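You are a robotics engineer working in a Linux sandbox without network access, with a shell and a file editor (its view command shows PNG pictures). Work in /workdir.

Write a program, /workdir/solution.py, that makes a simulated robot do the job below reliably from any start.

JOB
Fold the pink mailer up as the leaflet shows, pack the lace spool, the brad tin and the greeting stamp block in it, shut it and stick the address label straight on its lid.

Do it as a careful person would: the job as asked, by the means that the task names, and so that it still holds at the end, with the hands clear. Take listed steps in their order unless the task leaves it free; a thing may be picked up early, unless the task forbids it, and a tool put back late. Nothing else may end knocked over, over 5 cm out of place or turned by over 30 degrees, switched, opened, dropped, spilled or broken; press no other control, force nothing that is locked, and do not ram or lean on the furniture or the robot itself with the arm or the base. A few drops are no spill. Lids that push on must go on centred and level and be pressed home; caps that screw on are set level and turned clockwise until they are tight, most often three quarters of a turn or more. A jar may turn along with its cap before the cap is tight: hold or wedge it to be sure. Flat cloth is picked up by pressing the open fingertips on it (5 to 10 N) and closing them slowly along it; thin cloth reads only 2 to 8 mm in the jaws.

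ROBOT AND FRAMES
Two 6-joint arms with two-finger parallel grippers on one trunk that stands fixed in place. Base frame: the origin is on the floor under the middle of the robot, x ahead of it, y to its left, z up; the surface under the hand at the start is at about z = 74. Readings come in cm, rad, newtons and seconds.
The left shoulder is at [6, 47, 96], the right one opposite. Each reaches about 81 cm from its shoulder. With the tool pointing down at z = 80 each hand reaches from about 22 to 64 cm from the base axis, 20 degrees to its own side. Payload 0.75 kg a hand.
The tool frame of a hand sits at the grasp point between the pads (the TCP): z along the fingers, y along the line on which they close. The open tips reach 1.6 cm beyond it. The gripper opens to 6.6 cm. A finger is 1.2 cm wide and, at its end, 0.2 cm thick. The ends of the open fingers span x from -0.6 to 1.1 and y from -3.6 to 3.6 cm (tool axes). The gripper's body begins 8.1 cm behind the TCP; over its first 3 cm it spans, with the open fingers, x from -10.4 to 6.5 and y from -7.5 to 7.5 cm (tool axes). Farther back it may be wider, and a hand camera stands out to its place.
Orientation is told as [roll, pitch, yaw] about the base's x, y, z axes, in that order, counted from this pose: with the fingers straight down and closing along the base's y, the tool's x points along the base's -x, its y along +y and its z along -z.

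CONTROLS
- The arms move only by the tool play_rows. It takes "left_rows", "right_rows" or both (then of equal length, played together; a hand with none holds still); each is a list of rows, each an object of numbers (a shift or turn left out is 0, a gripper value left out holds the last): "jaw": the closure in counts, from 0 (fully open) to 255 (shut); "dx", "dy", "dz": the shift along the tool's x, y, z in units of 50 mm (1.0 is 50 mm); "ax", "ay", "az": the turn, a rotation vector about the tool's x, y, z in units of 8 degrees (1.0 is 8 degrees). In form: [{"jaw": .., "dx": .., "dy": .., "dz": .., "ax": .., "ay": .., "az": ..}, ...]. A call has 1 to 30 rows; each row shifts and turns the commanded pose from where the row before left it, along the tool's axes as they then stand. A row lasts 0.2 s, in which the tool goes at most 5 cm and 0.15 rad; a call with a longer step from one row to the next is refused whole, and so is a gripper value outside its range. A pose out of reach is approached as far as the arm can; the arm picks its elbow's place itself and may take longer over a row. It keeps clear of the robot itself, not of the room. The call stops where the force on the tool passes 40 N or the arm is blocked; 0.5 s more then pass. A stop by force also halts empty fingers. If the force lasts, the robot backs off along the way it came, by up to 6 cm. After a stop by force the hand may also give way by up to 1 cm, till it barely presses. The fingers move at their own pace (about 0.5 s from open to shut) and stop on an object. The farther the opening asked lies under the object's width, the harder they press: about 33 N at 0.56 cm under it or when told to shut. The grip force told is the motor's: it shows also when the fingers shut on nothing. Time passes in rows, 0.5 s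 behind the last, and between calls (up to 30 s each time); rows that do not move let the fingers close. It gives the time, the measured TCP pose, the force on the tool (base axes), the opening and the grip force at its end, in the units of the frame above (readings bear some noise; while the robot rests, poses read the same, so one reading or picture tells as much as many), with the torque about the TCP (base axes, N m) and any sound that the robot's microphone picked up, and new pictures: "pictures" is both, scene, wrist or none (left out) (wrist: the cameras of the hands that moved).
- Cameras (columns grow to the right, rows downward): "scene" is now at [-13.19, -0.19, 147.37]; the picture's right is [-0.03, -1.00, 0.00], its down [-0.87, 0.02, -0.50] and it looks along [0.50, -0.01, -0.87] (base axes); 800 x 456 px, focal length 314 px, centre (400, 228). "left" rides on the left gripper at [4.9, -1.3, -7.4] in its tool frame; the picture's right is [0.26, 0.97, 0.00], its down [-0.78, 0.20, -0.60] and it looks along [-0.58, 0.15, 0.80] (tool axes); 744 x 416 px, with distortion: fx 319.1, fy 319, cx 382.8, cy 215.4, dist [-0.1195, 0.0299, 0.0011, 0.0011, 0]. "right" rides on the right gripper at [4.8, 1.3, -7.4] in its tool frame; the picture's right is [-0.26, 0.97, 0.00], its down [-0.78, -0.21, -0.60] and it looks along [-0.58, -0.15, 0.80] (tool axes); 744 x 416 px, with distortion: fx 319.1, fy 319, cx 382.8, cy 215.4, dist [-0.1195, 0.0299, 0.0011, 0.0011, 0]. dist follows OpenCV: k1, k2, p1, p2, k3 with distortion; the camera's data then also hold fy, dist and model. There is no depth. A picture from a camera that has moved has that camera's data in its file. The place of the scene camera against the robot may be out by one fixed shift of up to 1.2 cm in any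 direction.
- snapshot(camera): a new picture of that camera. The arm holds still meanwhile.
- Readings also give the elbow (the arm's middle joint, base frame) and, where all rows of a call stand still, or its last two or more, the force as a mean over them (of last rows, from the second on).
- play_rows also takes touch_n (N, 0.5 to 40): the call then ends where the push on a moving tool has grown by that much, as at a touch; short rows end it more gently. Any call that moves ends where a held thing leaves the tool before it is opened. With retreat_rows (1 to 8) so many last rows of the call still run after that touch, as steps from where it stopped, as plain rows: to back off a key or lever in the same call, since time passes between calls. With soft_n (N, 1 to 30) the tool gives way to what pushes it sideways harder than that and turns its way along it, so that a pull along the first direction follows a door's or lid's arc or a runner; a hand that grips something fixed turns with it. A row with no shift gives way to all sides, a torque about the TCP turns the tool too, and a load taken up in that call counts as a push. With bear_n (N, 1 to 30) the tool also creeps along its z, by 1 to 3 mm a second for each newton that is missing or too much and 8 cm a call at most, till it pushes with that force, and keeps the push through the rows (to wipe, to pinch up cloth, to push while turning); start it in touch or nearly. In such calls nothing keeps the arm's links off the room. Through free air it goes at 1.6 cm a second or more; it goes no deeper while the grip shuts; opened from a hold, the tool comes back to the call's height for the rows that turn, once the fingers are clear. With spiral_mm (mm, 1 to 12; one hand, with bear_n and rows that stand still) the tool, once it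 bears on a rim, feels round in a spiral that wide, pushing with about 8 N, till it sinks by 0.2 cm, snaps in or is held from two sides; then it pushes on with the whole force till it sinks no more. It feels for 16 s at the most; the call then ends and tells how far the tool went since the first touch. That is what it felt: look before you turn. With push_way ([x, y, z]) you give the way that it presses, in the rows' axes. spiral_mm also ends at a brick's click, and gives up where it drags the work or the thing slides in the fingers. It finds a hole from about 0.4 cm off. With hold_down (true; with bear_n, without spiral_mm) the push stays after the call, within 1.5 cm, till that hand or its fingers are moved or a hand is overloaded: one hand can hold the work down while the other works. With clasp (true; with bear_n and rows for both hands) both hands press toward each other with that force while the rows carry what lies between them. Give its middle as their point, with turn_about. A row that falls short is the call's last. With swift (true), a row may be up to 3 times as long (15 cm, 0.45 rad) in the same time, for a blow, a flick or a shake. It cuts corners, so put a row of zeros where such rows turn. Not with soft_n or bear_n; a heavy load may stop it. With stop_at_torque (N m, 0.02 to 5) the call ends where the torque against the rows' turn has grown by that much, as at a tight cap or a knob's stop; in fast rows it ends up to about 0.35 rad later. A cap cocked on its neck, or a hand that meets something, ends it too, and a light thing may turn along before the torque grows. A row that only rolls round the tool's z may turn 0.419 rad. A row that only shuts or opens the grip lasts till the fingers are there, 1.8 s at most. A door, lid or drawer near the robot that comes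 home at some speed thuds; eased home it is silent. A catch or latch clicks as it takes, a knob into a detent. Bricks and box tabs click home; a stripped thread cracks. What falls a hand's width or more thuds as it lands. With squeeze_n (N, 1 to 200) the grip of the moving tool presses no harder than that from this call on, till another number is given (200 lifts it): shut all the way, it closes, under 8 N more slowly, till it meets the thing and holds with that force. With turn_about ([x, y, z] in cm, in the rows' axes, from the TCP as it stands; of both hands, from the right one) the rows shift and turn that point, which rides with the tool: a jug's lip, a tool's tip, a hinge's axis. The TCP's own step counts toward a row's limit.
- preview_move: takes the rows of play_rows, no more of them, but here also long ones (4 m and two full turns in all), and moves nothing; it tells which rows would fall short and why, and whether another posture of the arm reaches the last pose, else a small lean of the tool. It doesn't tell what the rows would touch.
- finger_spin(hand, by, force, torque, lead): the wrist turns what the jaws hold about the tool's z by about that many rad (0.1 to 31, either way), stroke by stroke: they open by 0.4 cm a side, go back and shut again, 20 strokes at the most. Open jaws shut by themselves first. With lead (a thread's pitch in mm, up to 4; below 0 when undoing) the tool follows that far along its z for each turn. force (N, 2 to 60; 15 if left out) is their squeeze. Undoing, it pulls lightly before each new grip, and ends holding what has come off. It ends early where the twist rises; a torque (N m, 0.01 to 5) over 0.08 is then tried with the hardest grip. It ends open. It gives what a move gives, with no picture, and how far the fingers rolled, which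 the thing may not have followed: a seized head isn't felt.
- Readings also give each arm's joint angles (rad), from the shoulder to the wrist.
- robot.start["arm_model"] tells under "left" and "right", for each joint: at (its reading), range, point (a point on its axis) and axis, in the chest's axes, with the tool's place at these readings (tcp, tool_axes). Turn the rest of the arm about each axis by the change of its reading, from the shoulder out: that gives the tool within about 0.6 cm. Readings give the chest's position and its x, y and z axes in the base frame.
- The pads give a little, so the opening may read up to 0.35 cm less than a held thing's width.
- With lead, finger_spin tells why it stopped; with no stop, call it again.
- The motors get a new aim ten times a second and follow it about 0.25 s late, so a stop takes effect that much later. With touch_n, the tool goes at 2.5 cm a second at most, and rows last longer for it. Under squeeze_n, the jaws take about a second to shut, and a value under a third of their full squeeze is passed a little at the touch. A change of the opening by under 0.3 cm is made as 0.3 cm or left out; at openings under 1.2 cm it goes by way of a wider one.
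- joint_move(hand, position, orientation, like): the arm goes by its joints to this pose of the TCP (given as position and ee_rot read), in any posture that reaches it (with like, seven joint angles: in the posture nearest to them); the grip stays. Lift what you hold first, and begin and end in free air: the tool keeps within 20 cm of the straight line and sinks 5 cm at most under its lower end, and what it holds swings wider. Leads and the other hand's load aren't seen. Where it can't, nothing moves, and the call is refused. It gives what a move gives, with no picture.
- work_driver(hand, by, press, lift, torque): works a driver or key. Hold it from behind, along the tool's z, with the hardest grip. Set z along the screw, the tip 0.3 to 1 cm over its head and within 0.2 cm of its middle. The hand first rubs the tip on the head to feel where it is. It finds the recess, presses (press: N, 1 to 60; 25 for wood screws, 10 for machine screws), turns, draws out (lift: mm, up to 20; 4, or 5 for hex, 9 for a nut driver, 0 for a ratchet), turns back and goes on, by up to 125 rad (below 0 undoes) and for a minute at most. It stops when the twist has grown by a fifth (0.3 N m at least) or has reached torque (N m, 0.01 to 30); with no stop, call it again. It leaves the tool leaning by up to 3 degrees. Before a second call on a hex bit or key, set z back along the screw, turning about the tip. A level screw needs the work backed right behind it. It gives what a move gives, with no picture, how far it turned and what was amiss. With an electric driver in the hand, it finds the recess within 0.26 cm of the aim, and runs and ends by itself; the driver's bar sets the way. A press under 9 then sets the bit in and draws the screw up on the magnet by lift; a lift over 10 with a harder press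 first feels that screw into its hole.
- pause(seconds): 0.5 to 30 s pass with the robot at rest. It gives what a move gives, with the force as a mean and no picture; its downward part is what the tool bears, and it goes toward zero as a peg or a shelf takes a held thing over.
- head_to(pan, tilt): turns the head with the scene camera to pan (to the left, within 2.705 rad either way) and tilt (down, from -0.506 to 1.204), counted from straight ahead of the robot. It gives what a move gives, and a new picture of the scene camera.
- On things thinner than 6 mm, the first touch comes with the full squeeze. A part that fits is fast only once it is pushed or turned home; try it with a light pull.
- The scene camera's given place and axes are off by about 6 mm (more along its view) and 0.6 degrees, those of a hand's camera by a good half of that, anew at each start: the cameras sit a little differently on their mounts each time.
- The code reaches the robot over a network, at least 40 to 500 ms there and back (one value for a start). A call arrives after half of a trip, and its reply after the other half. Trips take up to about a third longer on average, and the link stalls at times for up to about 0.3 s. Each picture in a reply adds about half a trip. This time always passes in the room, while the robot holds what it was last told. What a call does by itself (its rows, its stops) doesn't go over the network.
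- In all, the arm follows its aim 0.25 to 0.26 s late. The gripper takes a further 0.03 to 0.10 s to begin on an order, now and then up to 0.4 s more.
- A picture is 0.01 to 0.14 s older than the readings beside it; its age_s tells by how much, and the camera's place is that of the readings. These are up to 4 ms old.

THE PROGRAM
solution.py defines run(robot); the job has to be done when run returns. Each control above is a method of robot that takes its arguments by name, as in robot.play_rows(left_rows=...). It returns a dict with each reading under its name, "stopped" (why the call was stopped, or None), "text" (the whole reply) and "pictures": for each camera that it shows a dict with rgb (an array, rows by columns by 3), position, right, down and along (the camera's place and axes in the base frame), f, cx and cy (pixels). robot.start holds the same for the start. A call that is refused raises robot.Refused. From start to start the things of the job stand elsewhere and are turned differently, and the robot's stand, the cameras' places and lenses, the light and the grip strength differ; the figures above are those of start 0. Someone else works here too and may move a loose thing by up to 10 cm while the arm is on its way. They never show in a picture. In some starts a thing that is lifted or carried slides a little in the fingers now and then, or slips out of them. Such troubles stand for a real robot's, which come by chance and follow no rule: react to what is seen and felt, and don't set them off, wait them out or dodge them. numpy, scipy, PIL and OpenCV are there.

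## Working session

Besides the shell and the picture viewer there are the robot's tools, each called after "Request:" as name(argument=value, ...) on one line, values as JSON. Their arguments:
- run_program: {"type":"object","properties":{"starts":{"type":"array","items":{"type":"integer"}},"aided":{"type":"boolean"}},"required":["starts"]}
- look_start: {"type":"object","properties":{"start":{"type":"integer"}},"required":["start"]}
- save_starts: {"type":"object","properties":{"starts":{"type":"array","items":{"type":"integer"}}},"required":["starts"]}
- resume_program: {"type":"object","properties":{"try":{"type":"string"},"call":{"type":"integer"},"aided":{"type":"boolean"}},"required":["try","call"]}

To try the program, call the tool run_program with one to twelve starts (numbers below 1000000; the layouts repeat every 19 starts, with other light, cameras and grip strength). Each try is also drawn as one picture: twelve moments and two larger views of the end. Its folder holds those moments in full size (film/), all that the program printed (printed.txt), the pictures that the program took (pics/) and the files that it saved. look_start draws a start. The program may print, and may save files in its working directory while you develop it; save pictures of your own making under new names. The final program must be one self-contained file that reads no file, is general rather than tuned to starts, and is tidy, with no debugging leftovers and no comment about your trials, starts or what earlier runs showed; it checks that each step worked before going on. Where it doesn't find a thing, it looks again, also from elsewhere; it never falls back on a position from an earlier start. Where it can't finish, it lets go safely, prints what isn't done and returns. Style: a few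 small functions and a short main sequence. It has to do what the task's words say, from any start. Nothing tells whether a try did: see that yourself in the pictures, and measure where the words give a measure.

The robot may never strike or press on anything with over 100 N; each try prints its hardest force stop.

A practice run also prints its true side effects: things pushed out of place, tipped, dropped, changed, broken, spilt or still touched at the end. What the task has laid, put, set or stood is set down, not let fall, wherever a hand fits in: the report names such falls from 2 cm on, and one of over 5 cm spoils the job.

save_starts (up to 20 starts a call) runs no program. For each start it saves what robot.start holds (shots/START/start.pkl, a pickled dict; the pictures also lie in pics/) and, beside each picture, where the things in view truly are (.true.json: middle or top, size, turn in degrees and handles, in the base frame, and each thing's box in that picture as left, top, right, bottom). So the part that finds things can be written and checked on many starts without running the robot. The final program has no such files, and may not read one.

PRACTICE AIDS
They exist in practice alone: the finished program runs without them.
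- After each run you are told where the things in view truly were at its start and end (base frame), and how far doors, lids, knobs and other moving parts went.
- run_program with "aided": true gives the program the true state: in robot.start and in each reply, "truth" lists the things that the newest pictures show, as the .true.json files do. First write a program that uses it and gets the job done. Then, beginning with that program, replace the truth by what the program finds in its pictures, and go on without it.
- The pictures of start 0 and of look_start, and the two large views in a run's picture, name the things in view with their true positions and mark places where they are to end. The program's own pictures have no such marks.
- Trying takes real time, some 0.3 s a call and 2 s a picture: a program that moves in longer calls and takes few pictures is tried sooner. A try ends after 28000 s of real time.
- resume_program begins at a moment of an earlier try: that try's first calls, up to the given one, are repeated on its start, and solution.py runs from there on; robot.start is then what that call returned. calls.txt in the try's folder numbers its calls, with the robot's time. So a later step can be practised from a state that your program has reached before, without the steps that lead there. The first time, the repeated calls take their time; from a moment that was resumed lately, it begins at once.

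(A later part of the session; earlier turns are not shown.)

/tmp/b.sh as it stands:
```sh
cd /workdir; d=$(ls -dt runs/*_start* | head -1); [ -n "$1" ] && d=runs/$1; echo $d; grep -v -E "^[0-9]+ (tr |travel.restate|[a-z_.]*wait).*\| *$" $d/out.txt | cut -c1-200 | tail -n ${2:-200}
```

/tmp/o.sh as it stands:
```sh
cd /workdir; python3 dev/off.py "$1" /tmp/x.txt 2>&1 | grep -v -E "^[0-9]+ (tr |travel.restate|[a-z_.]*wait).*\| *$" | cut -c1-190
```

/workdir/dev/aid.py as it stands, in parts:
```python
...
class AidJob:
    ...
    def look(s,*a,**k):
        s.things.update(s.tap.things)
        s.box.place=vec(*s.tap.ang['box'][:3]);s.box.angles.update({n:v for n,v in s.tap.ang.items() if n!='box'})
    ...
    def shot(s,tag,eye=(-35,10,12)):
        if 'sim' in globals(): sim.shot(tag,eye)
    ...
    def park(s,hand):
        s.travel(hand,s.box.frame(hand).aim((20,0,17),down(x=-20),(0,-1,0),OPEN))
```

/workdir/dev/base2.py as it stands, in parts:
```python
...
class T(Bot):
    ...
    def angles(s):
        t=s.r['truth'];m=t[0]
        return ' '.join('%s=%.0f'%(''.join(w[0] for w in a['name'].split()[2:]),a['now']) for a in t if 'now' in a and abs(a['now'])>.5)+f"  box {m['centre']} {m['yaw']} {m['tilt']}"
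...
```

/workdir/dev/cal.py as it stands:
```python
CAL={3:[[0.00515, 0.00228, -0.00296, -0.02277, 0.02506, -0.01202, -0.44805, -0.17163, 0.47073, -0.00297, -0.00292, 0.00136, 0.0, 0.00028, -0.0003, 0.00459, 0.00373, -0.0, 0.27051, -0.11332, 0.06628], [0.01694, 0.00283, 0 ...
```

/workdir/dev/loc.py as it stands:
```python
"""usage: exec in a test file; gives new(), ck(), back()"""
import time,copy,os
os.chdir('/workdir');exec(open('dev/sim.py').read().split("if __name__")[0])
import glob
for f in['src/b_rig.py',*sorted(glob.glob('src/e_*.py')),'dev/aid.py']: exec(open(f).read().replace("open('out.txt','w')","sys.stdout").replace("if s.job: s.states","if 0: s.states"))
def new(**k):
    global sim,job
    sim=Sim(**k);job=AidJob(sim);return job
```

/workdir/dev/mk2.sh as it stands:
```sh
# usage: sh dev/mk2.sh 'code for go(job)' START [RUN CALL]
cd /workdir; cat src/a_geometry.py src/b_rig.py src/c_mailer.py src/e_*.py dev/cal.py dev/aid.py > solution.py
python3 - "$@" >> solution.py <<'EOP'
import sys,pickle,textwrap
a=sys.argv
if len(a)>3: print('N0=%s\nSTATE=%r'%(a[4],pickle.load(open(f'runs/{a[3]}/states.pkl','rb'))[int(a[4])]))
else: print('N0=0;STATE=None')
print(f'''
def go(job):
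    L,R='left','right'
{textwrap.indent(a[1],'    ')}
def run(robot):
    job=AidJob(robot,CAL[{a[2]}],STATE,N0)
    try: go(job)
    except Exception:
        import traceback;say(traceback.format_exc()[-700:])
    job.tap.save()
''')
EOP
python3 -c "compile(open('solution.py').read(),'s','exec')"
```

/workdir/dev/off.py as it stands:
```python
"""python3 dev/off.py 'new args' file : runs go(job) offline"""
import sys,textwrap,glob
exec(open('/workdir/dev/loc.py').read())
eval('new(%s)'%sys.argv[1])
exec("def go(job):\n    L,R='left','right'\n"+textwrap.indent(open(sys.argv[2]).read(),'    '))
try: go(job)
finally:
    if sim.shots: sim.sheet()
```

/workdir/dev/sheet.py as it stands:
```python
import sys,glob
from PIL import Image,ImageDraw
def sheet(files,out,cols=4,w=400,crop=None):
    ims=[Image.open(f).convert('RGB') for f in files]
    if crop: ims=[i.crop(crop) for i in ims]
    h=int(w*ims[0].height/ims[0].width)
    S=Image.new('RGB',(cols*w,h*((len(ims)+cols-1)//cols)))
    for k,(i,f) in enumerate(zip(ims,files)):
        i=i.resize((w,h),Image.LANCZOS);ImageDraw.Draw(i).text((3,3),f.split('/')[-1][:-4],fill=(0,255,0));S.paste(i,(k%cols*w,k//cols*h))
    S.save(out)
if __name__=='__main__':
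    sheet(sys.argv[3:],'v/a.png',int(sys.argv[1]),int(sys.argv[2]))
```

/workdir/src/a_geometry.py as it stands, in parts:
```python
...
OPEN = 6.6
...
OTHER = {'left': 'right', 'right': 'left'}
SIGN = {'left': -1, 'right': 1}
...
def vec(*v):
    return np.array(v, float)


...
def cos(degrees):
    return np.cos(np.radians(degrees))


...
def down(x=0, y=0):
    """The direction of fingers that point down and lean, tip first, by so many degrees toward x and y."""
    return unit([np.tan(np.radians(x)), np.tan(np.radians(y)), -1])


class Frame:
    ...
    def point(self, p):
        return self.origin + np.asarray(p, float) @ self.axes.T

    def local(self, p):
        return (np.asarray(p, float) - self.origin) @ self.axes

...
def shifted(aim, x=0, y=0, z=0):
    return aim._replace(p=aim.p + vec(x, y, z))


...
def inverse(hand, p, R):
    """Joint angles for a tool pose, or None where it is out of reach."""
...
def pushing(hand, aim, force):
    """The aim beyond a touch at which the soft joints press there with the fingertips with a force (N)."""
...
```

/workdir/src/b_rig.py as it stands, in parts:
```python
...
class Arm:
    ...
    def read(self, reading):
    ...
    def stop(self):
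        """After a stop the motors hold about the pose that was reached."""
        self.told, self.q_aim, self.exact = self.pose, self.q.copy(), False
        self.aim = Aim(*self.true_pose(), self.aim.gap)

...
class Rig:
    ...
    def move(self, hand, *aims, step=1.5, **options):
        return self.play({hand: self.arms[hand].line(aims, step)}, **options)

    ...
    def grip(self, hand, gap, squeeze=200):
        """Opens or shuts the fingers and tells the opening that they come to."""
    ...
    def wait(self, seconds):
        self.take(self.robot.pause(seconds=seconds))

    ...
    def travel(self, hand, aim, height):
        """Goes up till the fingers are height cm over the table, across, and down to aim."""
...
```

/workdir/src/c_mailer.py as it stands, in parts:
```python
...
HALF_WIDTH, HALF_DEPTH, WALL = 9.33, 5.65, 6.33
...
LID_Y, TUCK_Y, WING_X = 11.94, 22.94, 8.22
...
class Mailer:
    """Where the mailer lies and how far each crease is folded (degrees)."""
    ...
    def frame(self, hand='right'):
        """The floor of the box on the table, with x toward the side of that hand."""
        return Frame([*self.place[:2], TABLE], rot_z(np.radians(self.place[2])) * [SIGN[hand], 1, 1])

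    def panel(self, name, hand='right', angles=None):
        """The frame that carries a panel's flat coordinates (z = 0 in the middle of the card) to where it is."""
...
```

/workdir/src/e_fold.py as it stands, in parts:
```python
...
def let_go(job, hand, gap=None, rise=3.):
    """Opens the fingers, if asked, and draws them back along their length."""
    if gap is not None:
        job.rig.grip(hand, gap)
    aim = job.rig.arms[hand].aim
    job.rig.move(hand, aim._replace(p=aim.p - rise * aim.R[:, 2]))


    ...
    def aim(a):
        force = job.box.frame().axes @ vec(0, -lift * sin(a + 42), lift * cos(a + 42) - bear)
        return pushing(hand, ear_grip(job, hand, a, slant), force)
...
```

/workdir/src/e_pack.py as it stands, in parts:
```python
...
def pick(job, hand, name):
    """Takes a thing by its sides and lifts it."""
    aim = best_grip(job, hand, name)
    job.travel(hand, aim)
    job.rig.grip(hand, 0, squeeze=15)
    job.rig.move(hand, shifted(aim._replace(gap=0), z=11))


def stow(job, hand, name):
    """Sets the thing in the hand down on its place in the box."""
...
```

```bash
sh /tmp/b.sh
```

```text
runs/060_start0
171 tr r [8.2 -1.2 16.9] e[-0.3 0.2 1.9] F[-1 1 -3] w0.0 | bw=90 lbe=90 low=90 rbe=90 fw=91 row=90 lwt=93 liw=86 rwt=80 riw=99 lfe=90 rfe=90 box[38.1 -5.1 -86 0] 
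177 hold_side.grip l [8.9 -2.8 2.8] e[-0.1 -0.2 -0.2] F[2 -1 4] w0.8/33 |  box[38.1 -5.3 -85 0] 
178 go.hold_side l [8.9 -2.8 2.8] e[-0.3 0 0.3] F[-1 0 10] w0.8/33 |  
179 go.carry_box l [14.2 -1.8 3] e[-0.1 -0.1 0] F[-5 4 -3] w0.8/33 |  box[38.1 -0.2 -90 0] 
180 let_go.grip l [14.1 -1.8 3] e[-0.1 -0.1 0] F[1 -1 0] w3.0 |  
181 carry_box.let_go l [14.1 -1.7 10] e[-0.1 0 0] F[-1 1 -3] w3.0 |  
186 pick.grip l [29.6 -5.4 0.7] e[-0.2 -0.1 -0.2] F[-1 0 6] w4.3/16 |  
187 go.pick l [29.7 -5.2 12.1] e[-0.1 0.1 0.2] F[0 1 -3] w4.3/16 |  block[33.2 29.4 86 -92]t1 
188 tr l [17 -1.9 11.4] e[0 0.1 -0.1] F[2 -2 0] w4.3/16 |  block[36.5 16.7 85.2 -90]t0 
189 go.stow l [0 -2.3 1.6] e[0 -0.2 0] F[0 0 2] w4.3/16 |  block[36.2 -0.4 75.6 -90]t0 
190 go.stow l [0 -2.3 0.5] e[0 -0.2 -0.1] F[1 1 2] w4.3/16 |  block[36.3 -0.4 74.4 -90]t0 
191 stow.grip l [0 -2.3 0.4] e[0 -0.2 -0.2] F[4 -2 3] w5.2 |  block[36.2 -0.4 74.2 -90]t0 
192 go.stow l [16.9 -2 11.5] e[0 0 0] F[-4 4 -1] w5.2 |  
196 pick.grip l [25.5 -10.5 0.7] e[0.2 -0.1 -0.2] F[1 1 8] w3.9/16 |  tin[27.4 25.1 74.4 -91]t0 
197 go.pick l [25.1 -10.4 12.1] e[-0.2 0 0.2] F[-1 0 -4] w3.8/15 |  tin[27.6 24.6 85.9 -91]t1 
198 tr l [16.7 -2 11.4] e[-0.3 0 -0.1] F[2 -2 0] w3.8/16 |  tin[35.8 16.4 85.2 166]t1 
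199 go.stow l [-3.5 1.3 1.7] e[0 -0.1 0.1] F[0 0 2] w3.8/16 |  tin[39.1 -3.8 75.6 166]t1 
200 go.stow l [-3.4 1.3 0.5] e[0.1 -0.1 0] F[7 -3 2] w3.8/16 |  tin[39.1 -3.8 74.4 166]t1 
201 stow.grip l [-3.4 1.3 0.5] e[0.1 -0.1 -0.1] F[-6 3 3] w4.8 |  box[37.9 -0.3 -89 0] block[36.1 -0.5 74.2 -90]t0 
202 go.stow l [16.9 -1.9 11.6] e[-0.1 0.1 0.1] F[-4 3 -2] w4.8 |  
207 pick.grip l [35 -9.1 0.7] e[0 0.2 -0.2] F[-2 2 7] w4.1/13 |  spool[27.8 34.6 74.4 88]t0 
208 go.pick l [35 -9 12.1] e[0 0.2 0.2] F[1 0 -3] w4.1/12 |  spool[28.1 34.6 85.8 89]t1 
209 tr l [22.5 -2.3 10.9] e[-0.2 0 -0.1] F[2 -3 1] w4.1/15 |  spool[35.1 22.1 84.8 -118]t13 
210 tr l [16.7 -1.9 11.4] e[-0.3 0.1 0] F[3 -2 1] w4.1/16 |  spool[35.5 16.3 85.2 -166]t0 
211 go.stow l [3.4 1.3 1.7] e[-0.1 -0.1 0] F[-1 -1 2] w4.0/16 |  spool[39 3 75.4 -166]t0 
212 go.stow l [3.5 1.2 0.5] e[0 -0.2 0] F[4 -2 4] w4.1/16 |  spool[39 3.1 74.4 -166]t0 
213 stow.grip l [3.6 1.2 0.5] e[0.1 -0.2 0] F[-1 0 -1] w5.0 |  spool[38.9 3.2 74.2 -166]t0 
214 go.stow l [16.9 -2 11.6] e[-0.1 0 0.1] F[-4 3 -1] w5.0 |  
```

```bash
cd /workdir; ls runs/060_start0/pics; python3 dev/sheet.py 2 700 $(ls runs/060_start0/pics/*left.png | tail -4)
```

```text
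235_left.json
235_left.png
246_left.json
246_left.png
258_left.json
258_left.png
269_left.json
269_left.png
```

View /workdir/v/a.png

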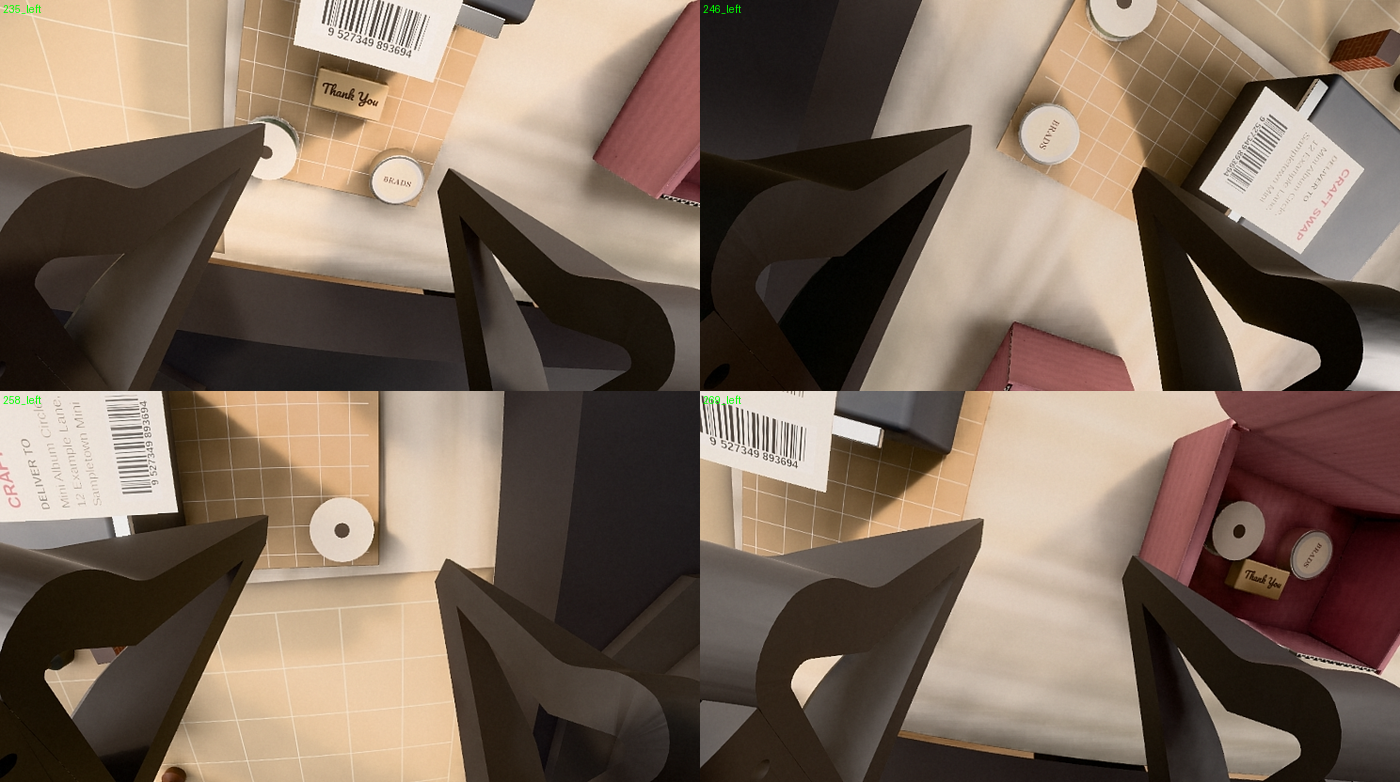

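```bash
cd /workdir; cat > /tmp/t.py <<'E'
exec(open('/workdir/dev/loc.py').read())
def q(h,a):
    v=inverse(h,*a[:2]);return None if v is None else np.degrees(v).round()
box=Mailer(38,0,-90);box.angles['back wall']=90
for cam in(1,-1):
  print('cam',cam)
  for a in(0,45,90,135):
    F=box.panel('tuck flap','right',{'tuck flap':a});print(a,q('right',F.aim((5.5,TUCK_Y+2.8,0),(-1,0,0),(0,cam,0),0)))
S=box.frame('right')
for cam in(1,-1):
  for lean in(20,):
    print('roll tuck',cam,lean,[q('right',S.aim((1,y,z),down(x=-lean),(cam,0,0),4,finger=(0,-1,0))) for y,z in((1,19),(5,13))])
  for lean in(45,55,65):
    print('wing',cam,lean,[q('right',S.aim((u,y,11.5),down(x=-lean),(cam,0,0),g,finger=(0,-1,0))) for u,y,g in((12.6,7,6.6),(8,1,6.6),(4,5,0))])
  for lean in(30,40):
    print('hold',cam,lean,q('right',S.aim((3,-5.65,4.5),down(x=-lean),(cam,0,0),0)))
E
python3 /tmp/t.py
```

```text
cam 1
0 [ 28.  37. 102. 112.  72.  38.]
45 [ 29.  36. 106. 114.  72. -10.]
90 [ 30.  38. 107. 115.  74. -59.]
135 [  29.   41.  105.  115.   74. -105.]
cam -1
0 [  28.   36.  102.  111.   72. -141.]
45 [ 29.  35. 107. 114.  72. 170.]
90 [ 30.  37. 108. 115.  74. 121.]
135 [ 29.  42. 105. 115.  75.  74.]
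roll tuck 1 20 [array([ 48.,  36.,  60.,  14.,  69., -45.]), array([ 45.,  45.,  55.,  15.,  66., -50.])]
wing 1 45 [array([  25.,   34.,   90.,   57.,   50., -101.]), array([  33.,   29.,   99.,   62.,   42., -101.]), array([ 37.,  33.,  91.,  58.,  41., -94.])]
wing 1 55 [array([  22.,   35.,   94.,   72.,   53., -116.]), array([  31.,   31.,  103.,   80.,   46., -120.]), array([  35.,   35.,   95.,   78.,   44., -114.])]
wing 1 65 [array([  19.,   39.,   96.,   84.,   59., -128.]), array([  28.,   34.,  105.,   94.,   53., -134.]), array([  32.,   37.,   98.,   94.,   50., -130.])]
hold 1 30 [ 52.  32. 102.  42.  28. -73.]
hold 1 40 [  49.   32.  108.   74.   26. -107.]
roll tuck -1 20 [array([ 48.,  35.,  62.,  14.,  68., 134.]), array([ 45.,  45.,  57.,  16.,  65., 130.])]
wing -1 45 [array([24., 34., 91., 57., 50., 78.]), array([33., 29., 99., 62., 42., 78.]), array([37., 34., 91., 59., 41., 85.])]
wing -1 55 [array([21., 36., 94., 72., 53., 63.]), array([ 30.,  31., 103.,  80.,  46.,  59.]), array([34., 35., 96., 79., 44., 65.])]
wing -1 65 [array([19., 39., 96., 84., 59., 51.]), array([ 28.,  34., 106.,  94.,  53.,  45.]), array([32., 38., 99., 94., 50., 49.])]
hold -1 30 [ 51.  32. 103.  43.  27. 106.]
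hold -1 40 [ 49.  32. 109.  76.  26.  72.]
```

```bash
cd /workdir; cat > src/e_shut.py <<'E'


# ---------------------------------------------------------------- shutting

def twist_tuck(job, hand):
    """Pinches the tuck flap from the side and twists it over, bearing down on the box so that it stays."""
    def at(angle, gap=0, u=5.2):
        return job.box.panel('tuck flap', hand, {'tuck flap': angle}).aim((u, TUCK_Y + 3, 0), (-1, 0, 0), (0, 1, 0), gap)
    job.travel(hand, at(0, 4, 13))
    job.rig.move(hand, at(0, 4))
    job.rig.grip(hand, 0)
    job.rig.move(hand, *(pushing(hand, at(angle), vec(0, 0, -9)) for angle in range(0, 141, 10)))
    job.rig.wait(3)
    job.rig.move(hand, *map(at, range(130, 69, -15)))
    let_go(job, hand, 3, rise=9)


def pinch_flat(job, hand, name, spot, lean, force, first):
    """Rolls a flap of the upright lid over with the front finger and pinches it flat; it springs back to just over square."""
    side, lid = job.box.frame(hand), job.box.panel('lid', hand)

    def at(angle, push=0., out=0.):
        flap = job.box.panel(name, hand, {name: angle})
        tip = flap.point((*spot, -.2 - out))
        gap = np.clip(lid.local(tip)[2] + max(0, 120 - angle) / 10, 0, OPEN)
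        toward = flap.axes[:, 2] - lid.axes[:, 2] * min(0, cos(angle))
        return pushing(hand, side.aim(side.local(tip), down(x=-lean), (1, 0, 0), gap, finger=(0, -1, 0)), push * toward)
    job.travel(hand, at(first, out=1.8))
    job.rig.move(hand, *(at(angle, force) for angle in np.linspace(first + 10, 165, 16)), step=.6)
    job.rig.move(hand, at(180)._replace(gap=0))
    job.rig.wait(10)
    job.rig.move(hand, *map(at, range(165, 89, -15)), at(90, out=1.5))


def hold_front(job, hand):
    """Takes the box by its front wall and presses it on the table."""
    def at(gap):
        return job.box.frame(hand).aim((3, -HALF_DEPTH, 4), down(x=-33), (1, 0, 0), gap)
    job.travel(hand, at(3))
    job.rig.grip(hand, 0)
    job.rig.move(hand, pushing(hand, at(0), vec(0, 0, -12)), step=.3)


def close_lid(job, hand):
    """Takes the corner between lid and tuck flap between the fingers, guides the flap in and presses the lid home."""
    side = job.box.frame(hand)

    def astride(angle, force=0., z=0.):
        lean = .3 * angle
        depth = 4.2 / (np.tan(np.radians(angle - lean)) + np.tan(np.radians(68 - angle + lean)))
        tuck = job.box.panel('tuck flap', hand, {'lid': angle, 'tuck flap': 112})
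        tip = side.local(tuck.point((1, TUCK_Y + depth / cos(68 - angle + lean), -.15)))
        aim = side.aim(tip + (0, 0, z), down(x=-10, y=lean), (1, 0, 0), 4.5, finger=(0, -1, 0))
        return pushing(hand, aim, side.axes @ vec(0, -.15 * force, -force))

    def on_lid(angle, force):
        tip = side.local(job.box.panel('lid', hand, {'lid': angle}).point((1, TUCK_Y - 3.2, -.15)))
        return pushing(hand, side.aim(tip, down(x=-10, y=90 - angle), (1, 0, 0), OPEN, finger=(0, 1, 0)), vec(0, 0, -force))
    job.travel(hand, astride(0, z=3))
    job.rig.move(hand, *(astride(angle, 9 - .07 * angle) for angle in range(0, 69, 4)), step=.5)
    job.rig.move(hand, *(on_lid(angle, 5) for angle in range(70, 91, 4)), on_lid(90, 18), step=.4)
    job.rig.wait(5)
    job.rig.move(hand, on_lid(90, 0), shifted(on_lid(90, 0), z=4), step=.5)


TUCK_ROLL = 'tuck flap', (1, TUCK_Y + 4.3), 20, 7
WING_SPOT = WING_X + 4.2, 17.5
E
cat > /tmp/x.txt <<'E'
job.height=21
twist_tuck(job,R);job.look();job.shot('tw',(-30,-25,15))
pinch_flat(job,R,*TUCK_ROLL,job.box.angles['tuck flap']);job.shot('flat',(-30,-25,15));job.look()
for h in (R,L):
    job.park(R);job.park(L);job.look()
    hold_front(job,OTHER[h]);job.look()
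    pinch_flat(job,h,h+' lid wing',WING_SPOT,50,5,0);job.shot('wing',(-30,-25*SIGN[h],15));let_go(job,h,rise=6);job.look()
    let_go(job,OTHER[h],3,6)
job.park(R);job.park(L);job.look()
close_lid(job,R);job.shot('shut',(-30,-25,15))
E
TR="{'front wall':90,'back wall':90,**{h+' '+n:90 for h in HANDS for n in('front ear','back ear','outer wall','wall top','inner wall')}}"; echo "$TR" > /tmp/tray.txt
sh /tmp/o.sh "err=.1,place=(38,0,-90),angles=$TR,my=2.1,ratio=.6,mu=.65"
```

```text
1 tr r [28.1 -5.2 26.4] e[0.1 0.1 0] F[0 0 0] w6.6 | fw=90 bw=90 lfe=90 lbe=90 low=90 lwt=90 liw=90 rfe=90 rbe=90 row=90 rwt=90 riw=90 box[38 0 -90 0] 
4 go.twist_tuck r [5 5.5 20.5] e[-0.2 -0.2 0.1] F[0 0 0] w4.0 |  
5 twist_tuck.grip r [5.1 5.7 20.6] e[-0.1 0.1 0.1] F[0 4 0] w-0.1 |  box[38.2 0 -91.7 1.4] 
6 go.twist_tuck r [5.5 3.4 13.5] e[0.1 0.1 -0.1] F[-1 0 0] w-0.0 | bw=89 l=18 tf=23 box[57.2 2.7 -77 95] 
7 twist_tuck.wait |  box[56.9 3.3 -74.6 95.5] 
8 go.twist_tuck r [5.1 2.5 18.5] e[-0.1 -0.3 0.1] F[0 0 3] w0.1 | bw=91 tf=12 box[50.8 0.6 -86 39.6] 
9 let_go.grip r [5.1 2.5 18.4] e[-0.1 -0.3 0] F[0 0 0] w3.0 | tf=19 box[51.2 0.6 -86 32.2] 
10 twist_tuck.let_go r [14.4 3 18.4] e[0.2 0.1 -0.1] F[0 0 0] w3.0 |  box[52.1 0.7 -85.9 0] 
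Traceback (most recent call last):
  File "/workdir/dev/off.py", line 6, in <module>
    try: go(job)
         ~~^^^^^
  File "<string>", line 5, in go
  File "<string>", line 28, in pinch_flat
  File "<string>", line 76, in travel
  File "<string>", line 163, in travel
  File "<string>", line 76, in arc
Failed: a place is out of the right arm's reach
```

```bash
cd /workdir; cat > /tmp/x.txt <<'E'
job.height=21;hand=R
def at(angle, gap=0, u=5.2):
    return job.box.panel('tuck flap', hand, {'tuck flap': angle}).aim((u, TUCK_Y + 3, 0), (-1, 0, 0), (0, 1, 0), gap)
job.travel(hand, at(0, 4, 13))
job.rig.move(hand, at(0, 4))
job.rig.grip(hand, 0)
for angle in range(0,141,10):
    job.rig.move(hand, pushing(hand, at(angle), vec(0, 0, -9)))
    if angle%20==0: job.shot(str(angle),(-15,-40,10))
E
sh /tmp/o.sh "err=.1,place=(38,0,-90),angles=$(cat /tmp/tray.txt),my=2.1,ratio=.6,mu=.65"
```

```text
1 tr r [28.1 -5.2 26.4] e[0.1 0.1 0] F[0 0 0] w6.6 | fw=90 bw=90 lfe=90 lbe=90 low=90 lwt=90 liw=90 rfe=90 rbe=90 row=90 rwt=90 riw=90 box[38 0 -90 0] 
4 go r [5 5.5 20.5] e[-0.2 -0.2 0.1] F[0 0 0] w4.0 |  
5 go.grip r [5.1 5.7 20.6] e[-0.1 0.1 0.1] F[0 4 0] w-0.1 |  box[38.2 0 -91.7 1.4] 
6 go r [5.3 5.3 19] e[-0.1 0 0.2] F[0 1 0] w-0.1 |  box[37.7 0.1 -92.7 0] 
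7 go r [5.2 4.5 18.7] e[-0.1 -0.2 -0.1] F[0 0 0] w0.2 | l=2 tf=2 box[38.3 -0.2 -88.7 3.1] 
8 go r [5.1 3.9 18.5] e[-0.2 -0.4 -0.2] F[0 0 1] w0.2 | l=6 tf=8 
9 go r [5.3 3.7 18.5] e[-0.1 -0.1 0.1] F[0 -1 1] w0.2 | l=9 tf=12 box[39.4 -0.2 -88 4.6] 
10 go r [5.2 3 18.5] e[-0.2 -0.4 0.3] F[-1 -1 2] w0.2 | l=12 tf=18 box[39.6 -0.2 -86.4 6.1] 
11 go r [5.1 2.5 18.2] e[-0.3 -0.5 0.4] F[0 -1 2] w0.2 | l=16 tf=24 box[39.9 0 -84.2 6.7] 
12 go r [5.2 2.1 17.5] e[-0.2 -0.5 0.1] F[0 -1 2] w0.2 | l=23 tf=27 box[40.5 0 -82.6 6.2] 
13 go r [5.2 2.1 16.8] e[-0.2 -0.3 -0.1] F[0 -1 2] w0.2 | l=29 tf=30 box[41.4 0.2 -80.1 6.9] 
14 go r [5.2 2.2 16.6] e[-0.1 -0.1 0.1] F[-1 -1 2] w0.0 | l=32 tf=20 box[45.9 1.6 -74.7 24.9] 
15 go r [5.2 1.8 15.8] e[-0.2 -0.4 -0.1] F[1 -1 0] w-0.1 | l=18 tf=14 box[51.5 2.9 -76.2 56.1] 
16 go r [5.1 2.1 15.6] e[-0.2 -0.2 0.2] F[0 1 -1] w-0.0 | l=15 tf=16 box[54.6 1.5 -80.6 68.7] 
17 go r [5.4 2.3 14.9] e[0 -0.1 0] F[-1 1 -1] w-0.1 | bw=87 tf=19 box[55.2 2.9 -74.4 77.9] 
18 go r [5.6 2.9 14.4] e[0.2 0.2 0] F[-1 0 0] w-0.1 | bw=89 box[56.3 3.3 -73.2 85.3] 
19 go r [5.5 2.8 14] e[0.1 -0.1 0] F[0 0 0] w-0.1 | tf=17 box[55.8 4.4 -70.4 92.8] 
20 go r [5.4 3.1 13.4] e[0 -0.2 -0.2] F[0 0 -2] w0.0 | tf=19 box[56.1 4.7 -72.6 100.7] 
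```

```bash
cd /workdir; cat > /tmp/x.txt <<'E'
job.height=21;hand=R
job.park(L);job.look()
def at(angle, gap=0, u=5.2):
    return job.box.panel('tuck flap', hand, {'tuck flap': angle}).aim((u, TUCK_Y + 3, 0), (-1, 0, 0), (0, 1, 0), gap)
job.travel(hand, at(0, 4, 13))
job.rig.move(hand, at(0, 4))
job.rig.grip(hand, 0)
for angle in range(0,141,14):
    job.rig.move(hand, pushing(hand, at(angle), vec(0, 0, -9)))
    if job.tap.ang['box'][3]>15: return
job.rig.wait(3)
job.rig.move(hand, *map(at, range(130, 69, -15)))
let_go(job, hand, 3, rise=9)
E
tail -2 runs/060_start0/calls.txt | cut -c1-100; sh dev/mk2.sh "$(cat /tmp/x.txt)" 0 060_start0 214
```

```text
214 595.3 s play_rows
215 595.5 s snapshot
```

Request:
resume_program(try="060_start0", call=214, aided=true)

```text
start 0: the program ran to its end; ended at 637 s after 20 calls; force stops 1, the hardest at 50 N; side effects: swap brads was dropped, not set down; brad tin was let fall 5 cm into its place; picture: runs/061_start0/film.png
truly, at the start (base frame, cm): pink mailer middle [31.5, -7.0, 74.1], turned -54.0 degrees; lace spool middle [28.0, 34.5, 75.3], turned 88.0 degrees; pink mailer inside top [31.9, -6.8, 74.3], turned -54.0 degrees; brad tin middle [27.6, 25.1, 75.3], turned -92.0 degrees; greeting stamp block middle [32.8, 29.6, 75.3], turned -92.0 degrees; address label middle [39.6, 29.4, 82.0], turned -92.0 degrees; pink mailer back wall middle [38.6, -1.8, 74.1], turned to -0.0 degrees (shut 90.0, open 0.0); pink mailer left back ear middle [31.7, 7.4, 74.1], turned to 0.0 degrees (shut 90.0, open 0.0); pink mailer lid middle [45.6, 3.3, 74.1], turned to -0.0 degrees (shut 90.0, open 0.0); pink mailer left outer wall middle [24.1, 3.0, 74.1], turned to -0.0 degrees (shut 90.0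, open 0.0); pink mailer right back ear middle [45.3, -11.1, 74.1], turned to 0.0 degrees (shut 90.0, open 0.0); pink mailer front wall middle [24.5, -12.2, 74.1], turned to 0.0 degrees (shut 90.0, open 0.0); pink mailer left lid wing middle [39.4, 11.8, 74.1], turned to 0.0 degrees (shut 90.0, open 0.0); pink mailer right outer wall middle [39.0, -17.1, 74.1], turned to -0.0 degrees (shut 90.0, open 0.0); pink mailer left wall top middle [22.1, 5.8, 74.1], turned to 0.0 degrees (shut 90.0, open 0.0); pink mailer right lid wing middle [51.9, -5.1, 74.1], turned to 0.0 degrees (shut 90.0, open 0.0)
truly, at the end (base frame, cm): pink mailer middle [38.3, -0.3, 74.1], turned -87.0 degrees; lace spool middle [39.4, 3.1, 75.1], turned -165.0 degrees; pink mailer inside top [38.7, -0.3, 74.3], turned -87.0 degrees; brad tin middle [27.7, 24.5, 75.3], turned -86.0 degrees; greeting stamp block middle [36.3, -0.4, 75.1], turned -90.0 degrees; address label middle [39.7, 29.4, 82.0], turned -92.0 degrees; pink mailer right lid wing middle [44.9, -10.4, 86.0], turned to -13.2 degrees (shut 90.0, open 0.0); pink mailer left lid wing middle [43.3, 10.5, 86.0], turned to 0.1 degrees (shut 90.0, open 0.0); pink mailer right wall top middle [38.8, -9.3, 80.5], turned to 80.6 degrees (shut 90.0, open 0.0); pink mailer tuck flap middle [41.1, -0.2, 92.4], turned to 68.7 degrees (shut 90.0, open 0.0); pink mailer right outer wall middle [38.8, -9.7, 77.3], turned to 89.6 degrees (shut 90.0, open 0.0); pink mailer left wall top middle [37.9, 8.7, 80.4], turned to 92.0 degrees (shut 90.0, open 0.0); pink mailer right inner wall middle [38.8, -8.9, 77.5], turned to 98.6 degrees (shut 90.0, open 0.0); pink mailer lid middle [43.8, 0.0, 85.9], turned to 0.6 degrees (shut 90.0, open 0.0);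 pink mailer right front ear middle [35.7, -9.5, 77.1], turned to 89.5 degrees (shut 90.0, open 0.0); label feeder middle [43.7, 29.3, 78.2], turned -92.0 degrees
truly, parts that move: pink mailer back wall turns from 90 (shut) to 0 (open) degrees: -0 at the start, -0 to 90.4 on the way, 90.4 at the end; pink mailer left back ear turns from 90 (shut) to 0 (open) degrees: 0 at the start, 0 to 89.5 on the way, 89.5 at the end; pink mailer lid turns from 90 (shut) to 0 (open) degrees: -0 at the start, -0.1 to 10.4 on the way, 0.6 at the end; pink mailer left outer wall turns from 90 (shut) to 0 (open) degrees: -0 at the start, -0 to 89.9 on the way, 89.6 at the end; pink mailer right back ear turns from 90 (shut) to 0 (open) degrees: 0 at the start, 0 to 0 on the way, 0 at the end; pink mailer front wall turns from 90 (shut) to 0 (open) degrees: 0 at the start, 0 to 90.7 on the way, 90.5 at the end; pink mailer left lid wing turns from 90 (shut) to 0 (open) degrees: 0 at the start, 0 to 0.1 on the way, 0.1 at the end; pink mailer right outer wall turns from 90 (shut) to 0 (open) degrees: -0 at the start, -0 to 89.6 on the way, 89.6 at the end
```

```bash
sh /tmp/b.sh
```

```text
runs/061_start0
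215 tr l [20.1 -0.6 21.9] e[0.1 -0.6 0.8] F[-2 4 0] w6.6 | bw=90 lbe=90 low=90 rbe=90 fw=90 row=90 lwt=92 liw=87 rwt=81 riw=99 lfe=90 rfe=90 box[37.9 -0.2 -88 0] 
218 _run_code.go r [5.1 5.5 20.6] e[-0.1 -0.1 0.2] F[2 -3 2] w4.0 |  
219 go.grip r [5.1 5.7 20.7] e[-0.1 0 0.2] F[2 -2 1] w0.2 |  
220 _run_code.go r [5.1 5.6 20.7] e[-0.2 0.4 1.8] F[-3 2 14] w0.2 |  
221 _run_code.go r [5.1 4.5 20.6] e[-0.2 0 1.8] F[-1 1 4] w0.2 | l=2 tf=10 
222 _run_code.go r [5.1 3.8 20.3] e[-0.2 -0.1 1.8] F[-1 2 6] w0.2 | l=5 tf=23 box[37.9 -0.3 -88 2] block[36.1 -0.3 74.6 -90]t2 
223 _run_code.go r [5.1 3.1 19.9] e[-0.2 -0.1 1.8] F[-1 1 4] w0.2 | tf=37 
224 _run_code.go r [5.1 2.9 19.2] e[-0.2 0.1 1.6] F[-2 1 13] w0.2 | tf=55 
225 _run_code.go r [5.1 2.5 18.5] e[-0.2 0 1.5] F[-1 0 11] w0.2 | tf=69 
226 _run_code.go r [5.1 2.2 17.7] e[-0.2 0 1.4] F[0 1 11] w0.2 | tf=83 
227 _run_code.go r [5.1 2.3 16.9] e[-0.2 0.1 1.4] F[3 -5 11] w0.2 | tf=97 
228 _run_code.go r [5.1 2.6 16.2] e[-0.3 0.2 1.3] F[2 -3 8] w0.2 | tf=110 
229 _run_code.go r [5.1 2.8 15.5] e[-0.2 0.1 1.3] F[3 -4 10] w0.2 | l=8 tf=123 box[38 -0.3 -88 4] block[36.2 -0.4 74.9 -90]t4 
230 _run_code.go r [5.1 3.2 14.9] e[-0.3 0 1.2] F[3 -4 8] w0.2 | l=10 tf=133 box[38.3 -0.3 -86 4] spool[39.5 3.2 74.6 -165]t4 block[36.5 -0.4 74.9 -89]t4 
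231 go.wait |  box[38.4 -0.3 -86 3] block[36.5 -0.5 74.6 -88]t3 
232 _run_code.go r [5.2 2.7 18.6] e[0 -0.1 0.1] F[0 -1 0] w0.2 | l=1 tf=69 box[38.3 -0.3 -87 0] spool[39.4 3.1 74.4 -165]t0 block[36.3 -0.4 74.4 -90]t0 
233 let_go.grip r [5.2 2.8 18.8] e[0 -0.1 0.3] F[0 0 -3] w3.0 |  
234 go.let_go r [14.2 2.9 18.8] e[0 0 0.3] F[-2 4 -4] w3.0 |  
```

```bash
cd /workdir; cat runs/061_start0/printed.txt | head; sed -n 190,202p runs/061_start0/calls.txt | cut -c1-150; echo; sed -n 190,202p runs/060_start0/calls.txt | cut -c1-150; python3 - <<'E'
import pickle
L=pickle.load(open('runs/060_start0/log.pkl','rb'))
for e in L:
    if e['n'] in(196,197,198,209): print(e['n'],e['r']['text'][:700],'\n')
E
```

```text
190 523.4 s play_rows
191 524.5 s play_rows
192 528.9 s play_rows
193 533.3 s play_rows
194 533.5 s snapshot
195 536.2 s play_rows
196 538.4 s play_rows
197 541.0 s play_rows
198 545.4 s play_rows
199 550.1 s play_rows
200 551.7 s play_rows
201 553.0 s play_rows
202 557.8 s play_rows

190 523.4 s play_rows
191 524.5 s play_rows
192 528.9 s play_rows
193 533.3 s play_rows
194 533.5 s snapshot
195 536.2 s play_rows
196 538.4 s play_rows
197 540.7 s play_rows
198 545.1 s play_rows
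199 549.9 s play_rows
200 551.4 s play_rows
201 553.0 s play_rows
202 557.7 s play_rows
196 time: 538.4
left_position: [27.43, 24.71, 76.06]
left_ee_rot: [-0.021, 0.344, -1.339]
left_ft_force: [0.7, 1.4, 8.2]
left_mean force: [0.13, 1.0, 8.47]
left_moment: [0.14, -0.05, 0.0]
left_gripper_width: 3.86
left_finger_force: 16.2
left_joint angles: [0.888, 0.506, 0.0, 2.019, -0.159, 0.944, -0.333]
left_elbow: [18.51, 31.7, 119.39]
right_position: [38.53, -20.43, 92.25]
right_ee_rot: [0.334, -0.004, 0.008]
right_ft_force: [-0.8, 0.0, -0.2]
right_mean force: [-0.41, -0.31, 0.33]
right_moment: [0.01, 0.0, -0.01]
right_gripper_width: 6.6
right_finger_force: 0.0
right_joint angles: [0.552, 0.183, 0.0, 1.847, 0.347, 0.962, 0.363]
right_elbow: [15.59, -41.11, 124.39]
left joints allow a turn abo 

197 time: 540.7
left_position: [27.56, 24.14, 87.44]
left_ee_rot: [-0.024, 0.325, -1.348]
left_ft_force: [0.3, -0.9, -3.5]
left_moment: [-0.1, -0.13, -0.05]
left_gripper_width: 3.84
left_finger_force: 15.2
left_joint angles: [0.89, 0.236, 0.0, 1.953, -0.126, 1.258, -0.396]
left_elbow: [14.1, 37.0, 123.8]
right_position: [38.53, -20.42, 92.25]
right_ee_rot: [0.334, -0.004, 0.008]
right_ft_force: [-0.8, -0.9, 0.8]
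right_moment: [0.01, 0.04, 0.02]
right_gripper_width: 6.6
right_finger_force: 0.1
right_joint angles: [0.552, 0.183, 0.0, 1.847, 0.347, 0.962, 0.363]
right_elbow: [15.59, -41.11, 124.39]
left joints allow a turn about the tool's z of: [2.618, -3.316]
chest position: [0.0, 0.01, 96.0]
che 

198 time: 545.1
left_position: [35.27, 16.7, 86.69]
left_ee_rot: [0.004, 0.32, -3.137]
left_ft_force: [-2.1, 1.8, -0.1]
left_mean force: [-1.61, 2.33, 0.71]
left_moment: [0.01, 0.11, 0.06]
left_gripper_width: 3.84
left_finger_force: 15.6
left_joint angles: [0.922, 0.271, 0.0, 1.93, -0.363, 0.777, -1.977]
left_elbow: [14.3, 36.11, 123.3]
right_position: [38.53, -20.42, 92.24]
right_ee_rot: [0.334, -0.004, 0.008]
right_ft_force: [-0.1, -0.5, 0.6]
right_mean force: [-0.43, -0.14, -0.12]
right_moment: [-0.01, -0.02, -0.01]
right_gripper_width: 6.6
right_finger_force: 0.0
right_joint angles: [0.552, 0.183, 0.0, 1.847, 0.347, 0.962, 0.363]
right_elbow: [15.59, -41.11, 124.39]
left joints allow a turn  

209 time: 581.5
left_position: [34.66, 22.02, 86.37]
left_ee_rot: [0.138, 0.132, -2.246]
left_ft_force: [-3.1, 1.6, 1.0]
left_moment: [0.08, 0.09, 0.06]
left_gripper_width: 4.06
left_finger_force: 15.1
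left_joint angles: [0.794, 0.197, 0.0, 2.03, -0.206, 0.805, -1.326]
left_elbow: [14.19, 38.6, 124.3]
right_position: [38.54, -20.4, 92.2]
right_ee_rot: [0.334, -0.002, 0.008]
right_ft_force: [-0.2, 0.3, -1.4]
right_moment: [0.0, 0.0, 0.05]
right_gripper_width: 6.6
right_finger_force: 0.0
right_joint angles: [0.552, 0.185, 0.0, 1.847, 0.347, 0.962, 0.363]
right_elbow: [15.7, -40.99, 124.41]
left joints allow a turn about the tool's z of: [1.745, -4.363]
chest position: [0.0, 0.01, 96.0]
chest axes: 
```

```bash
cd /workdir; python3 - <<'E'
s=open('src/e_shut.py').read()
s=s.replace("job.rig.move(hand, *(pushing(hand, at(angle), vec(0, 0, -9)) for angle in range(0, 141, 10)))","job.rig.move(hand, *(pushing(hand, at(angle), job.box.frame().axes @ vec(0, -angle / 55, -9)) for angle in range(0, 136, 9)))")
open('src/e_shut.py','w').write(s)
E
cat > /tmp/x.txt <<'E'
job.height=11
job.rig.arms[L].stop()
job.tap.things['brad tin']=vec(27.7,24.5,74.5,-86);job.look()
pick(job,L,'brad tin');stow(job,L,'brad tin');job.look()
job.height=21
job.park(L);job.look()
twist_tuck(job,R);job.look()
pinch_flat(job,R,*TUCK_ROLL,job.box.angles['tuck flap']);job.look()
job.park(R);job.look()
hold_front(job,L);job.look()
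pinch_flat(job,R,'right lid wing',WING_SPOT,50,5,job.box.angles['right lid wing']);let_go(job,R,rise=6);job.look()
let_go(job,L,3,6)
E
sh dev/mk2.sh "$(cat /tmp/x.txt)" 0 060_start0 214
```

```text
(no output)
```

Request:
resume_program(try="060_start0", call=214, aided=true)

```text
start 0: the program ran to its end; ended at 683 s after 26 calls; force stops 0; side effects: none; picture: runs/062_start0/film.png
truly, at the start (base frame, cm): pink mailer middle [31.5, -7.0, 74.1], turned -54.0 degrees; lace spool middle [28.0, 34.5, 75.3], turned 88.0 degrees; pink mailer inside top [31.9, -6.8, 74.3], turned -54.0 degrees; brad tin middle [27.6, 25.1, 75.3], turned -92.0 degrees; greeting stamp block middle [32.8, 29.6, 75.3], turned -92.0 degrees; address label middle [39.6, 29.4, 82.0], turned -92.0 degrees; pink mailer back wall middle [38.6, -1.8, 74.1], turned to -0.0 degrees (shut 90.0, open 0.0); pink mailer left back ear middle [31.7, 7.4, 74.1], turned to 0.0 degrees (shut 90.0, open 0.0); pink mailer lid middle [45.6, 3.3, 74.1], turned to -0.0 degrees (shut 90.0, open 0.0); pink mailer left outer wall middle [24.1, 3.0, 74.1], turned to -0.0 degrees (shut 90.0, open 0.0); pink mailer right back ear middle [45.3, -11.1, 74.1], turned to 0.0 degrees (shut 90.0, open 0.0); pink mailer front wall middle [24.5, -12.2, 74.1], turned to 0.0 degrees (shut 90.0, open 0.0); pink mailer left lid wing middle [39.4, 11.8, 74.1], turned to 0.0 degrees (shut 90.0, open 0.0); pink mailer right outer wall middle [39.0, -17.1, 74.1], turned to -0.0 degrees (shut 90.0, open 0.0); pink mailer left wall top middle [22.1, 5.8, 74.1], turned to 0.0 degrees (shut 90.0, open 0.0); pink mailer right lid wing middle [51.9, -5.1, 74.1], turned to 0.0 degrees (shut 90.0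, open 0.0)
truly, at the end (base frame, cm): pink mailer middle [43.6, 5.1, 74.1], turned -56.0 degrees; lace spool middle [42.4, 8.6, 75.1], turned -135.0 degrees; pink mailer inside top [43.9, 5.3, 74.3], turned -56.0 degrees; brad tin middle [45.8, 2.1, 75.1], turned -162.0 degrees; greeting stamp block middle [41.6, 3.8, 75.1], turned -59.0 degrees; address label middle [39.7, 29.4, 82.0], turned -92.0 degrees; pink mailer left lid wing middle [42.2, 16.8, 86.0], turned to 0.1 degrees (shut 90.0, open 0.0); pink mailer tuck flap middle [45.7, 6.5, 92.2], turned to 70.7 degrees (shut 90.0, open 0.0); pink mailer lid middle [48.1, 8.1, 85.9], turned to 2.5 degrees (shut 90.0, open 0.0); pink mailer left wall top middle [38.5, 12.5, 80.4], turned to 92.0 degrees (shut 90.0, open 0.0); pink mailer right lid wing middle [54.3, -0.4, 86.0], turned to -7.4 degrees (shut 90.0, open 0.0); pink mailer right wall top middle [48.7, -2.4, 80.5], turned to 80.6 degrees (shut 90.0, open 0.0); pink mailer left outer wall middle [38.3, 12.8, 77.3], turned to 89.6 degrees (shut 90.0, open 0.0); pink mailer left back ear middle [41.1, 14.3, 77.2], turned to 89.5 degrees (shut 90.0, open 0.0); pink mailer left inner wall middle [38.7, 12.2, 77.3], turned to 87.4 degrees (shut 90.0, open 0.0); pink mailer right front ear middle [46.1, -4.1, 77.1], turned to 89.5 degrees (shut 90.0, open 0.0)
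truly, parts that move: pink mailer back wall turns from 90 (shut) to 0 (open) degrees: -0 at the start, -0 to 91.1 on the way, 91.1 at the end; pink mailer left back ear turns from 90 (shut) to 0 (open) degrees: 0 at the start, 0 to 89.5 on the way, 89.5 at the end; pink mailer lid turns from 90 (shut) to 0 (open) degrees: -0 at the start, -0.3 to 15.3 on the way, 2.5 at the end; pink mailer left outer wall turns from 90 (shut) to 0 (open) degrees: -0 at the start, -0 to 89.6 on the way, 89.6 at the end; pink mailer right back ear turns from 90 (shut) to 0 (open) degrees: 0 at the start, 0 to 89.5 on the way, 89.5 at the end; pink mailer front wall turns from 90 (shut) to 0 (open) degrees: 0 at the start, 0 to 90.5 on the way, 90.5 at the end; pink mailer left lid wing turns from 90 (shut) to 0 (open) degrees: 0 at the start, 0 to 0.1 on the way, 0.1 at the end; pink mailer right outer wall turns from 90 (shut) to 0 (open) degrees: -0 at the start, -0 to 89.6 on the way, 89.6 at the end
```

```bash
sh /tmp/b.sh
```

```text
runs/062_start0
215 tr l [16.7 -2 13.6] e[0 -0.4 1.9] F[-3 2 -1] w5.0 | bw=90 lbe=90 low=90 rbe=90 fw=90 row=90 lwt=92 liw=87 rwt=81 riw=99 lfe=90 rfe=90 box[37.9 -0.2 -88 0] 
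218 pick.grip l [25.3 -9.5 0.7] e[0.3 -0.2 -0.2] F[-1 1 5] w3.9/14 |  tin[27.4 24.5 74.6 -85]t0 
219 go.pick l [25 -9.2 12.2] e[-0.1 0.1 0.2] F[0 1 -3] w3.9/13 |  tin[27.8 24 86 -85]t1 
220 tr l [17 -2 11.7] e[0 0 0.3] F[0 0 2] w3.9/13 |  tin[35 16.6 85.6 167]t1 
221 go.stow l [-3.6 1.3 1.7] e[-0.1 -0.1 0.1] F[2 0 1] w3.9/13 |  tin[39.1 -3.9 75.6 167]t1 
222 go.stow l [-3.6 1.3 0.5] e[-0.1 -0.1 0] F[3 -2 1] w3.9/13 |  tin[39.1 -3.9 74.4 167]t1 
223 stow.grip l [-3.7 1.3 0.4] e[-0.2 -0.1 -0.1] F[-6 1 5] w4.8 |  box[37.8 -0.5 -87 0] spool[39.1 3.1 74.2 -166]t0 tin[39.1 -4.1 74.2 168]t0 
224 go.stow l [16.9 -1.9 11.6] e[-0.1 0.1 0.2] F[-4 3 -1] w4.8 |  
228 go.twist_tuck r [5.2 5.5 20.5] e[0 -0.2 0.1] F[2 -4 2] w4.0 |  
229 twist_tuck.grip r [5.2 5.7 20.5] e[0 0 0] F[1 -3 2] w0.2 |  
230 go.twist_tuck r [4.7 2 15.2] e[-0.3 -0.1 1.1] F[2 -3 8] w0.2 | l=15 rlw=-14 tf=110 box[39.6 0.1 -85 0] spool[40.5 3.7 74.2 -163]t0 tin[40.8 -3.5 74.2 170]t0 block[37.5 -0.1 74.2 -87]t0 
231 go.twist_tuck r [4.6 2.3 14.9] e[-0.3 -0.1 1.1] F[3 -4 9] w0.2 | rlw=-19 tf=118 
233 go.twist_tuck r [5.1 2.8 18.7] e[-0.1 -0.1 0.3] F[1 -1 0] w0.2 | l=4 rlw=-8 tf=63 box[39.4 -0.4 -87 2] spool[40.2 3.1 74.4 -165]t2 tin[40.2 -4 74.4 169]t2 block[37.2 -0.5 74.4 -89]t2 
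234 let_go.grip r [5.1 2.9 18.8] e[-0.1 0 0.4] F[0 0 -3] w3.0 |  box[39.3 -0.4 -86 0] spool[40.2 3.2 74.2 -165]t0 
235 twist_tuck.let_go r [14.2 2.9 18.9] e[0 0.1 0.5] F[-1 5 -4] w3.0 |  
236 tr r [0.8 4.5 21] e[-0.2 -0.3 0.1] F[4 -3 0] w6.6 | l=2 tf=60 box[42 4.6 -63 0] spool[41.4 8.3 74.2 -141]t0 tin[44.2 1.7 74.2 -168]t0 block[40 3.7 74.2 -66]t0 
237 go.pinch_flat r [1 4.2 13.4] e[-0.1 -0.1 0.5] F[5 -7 1] w1.2 | l=8 tf=125 
238 go.pinch_flat r [0.9 4.7 13.4] e[-0.1 -0.2 0.3] F[6 -7 0] w0.0 | l=4 tf=108 box[42.5 4.9 -61 0] spool[41.7 8.6 74.2 -140]t0 tin[44.7 2 74.2 -166]t0 block[40.5 3.9 74.4 -64]t0 
240 go.pinch_flat r [1 3.6 18.9] e[0 0 0.2] F[-1 0 -3] w6.6 | l=2 tf=71 box[43.6 5.1 -56 0] spool[42.4 8.6 74.2 -135]t0 tin[45.8 2.1 74.2 -162]t0 block[41.6 3.8 74.2 -59]t0 
R);job.look()
    ~~~~~~~~^^^
  File "solution.py", line 891, in park
    s.travel(hand,s.box.frame(hand).aim((20,0,17),down(x=-20),(0,-1,0),OPEN))
    ~~~~~~~~^^^^^^^^^^^^^^^^^^^^^^^^^^^^^^^^^^^^^^^^^^^^^^^^^^^^^^^^^^^^^^^^^
  File "solution.py", line 889, in travel
    else: s.rig.travel(hand,aim,s.height)
          ~~~~~~~~~~~~^^^^^^^^^^^^^^^^^^^
  File "solution.py", line 342, in travel
    path = arm.line([up], 3) + arm.arc(up, over) + [over] + arm.line([aim], 2, start=over)
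                               ~~~~~~~^^^^^^^^^^
  File "solution.py", line 255, in arc
    raise Failed(f'a place is out of the {self.hand} arm\'s reach')
<run_path>.Failed: a place is out of the right arm's reach
```

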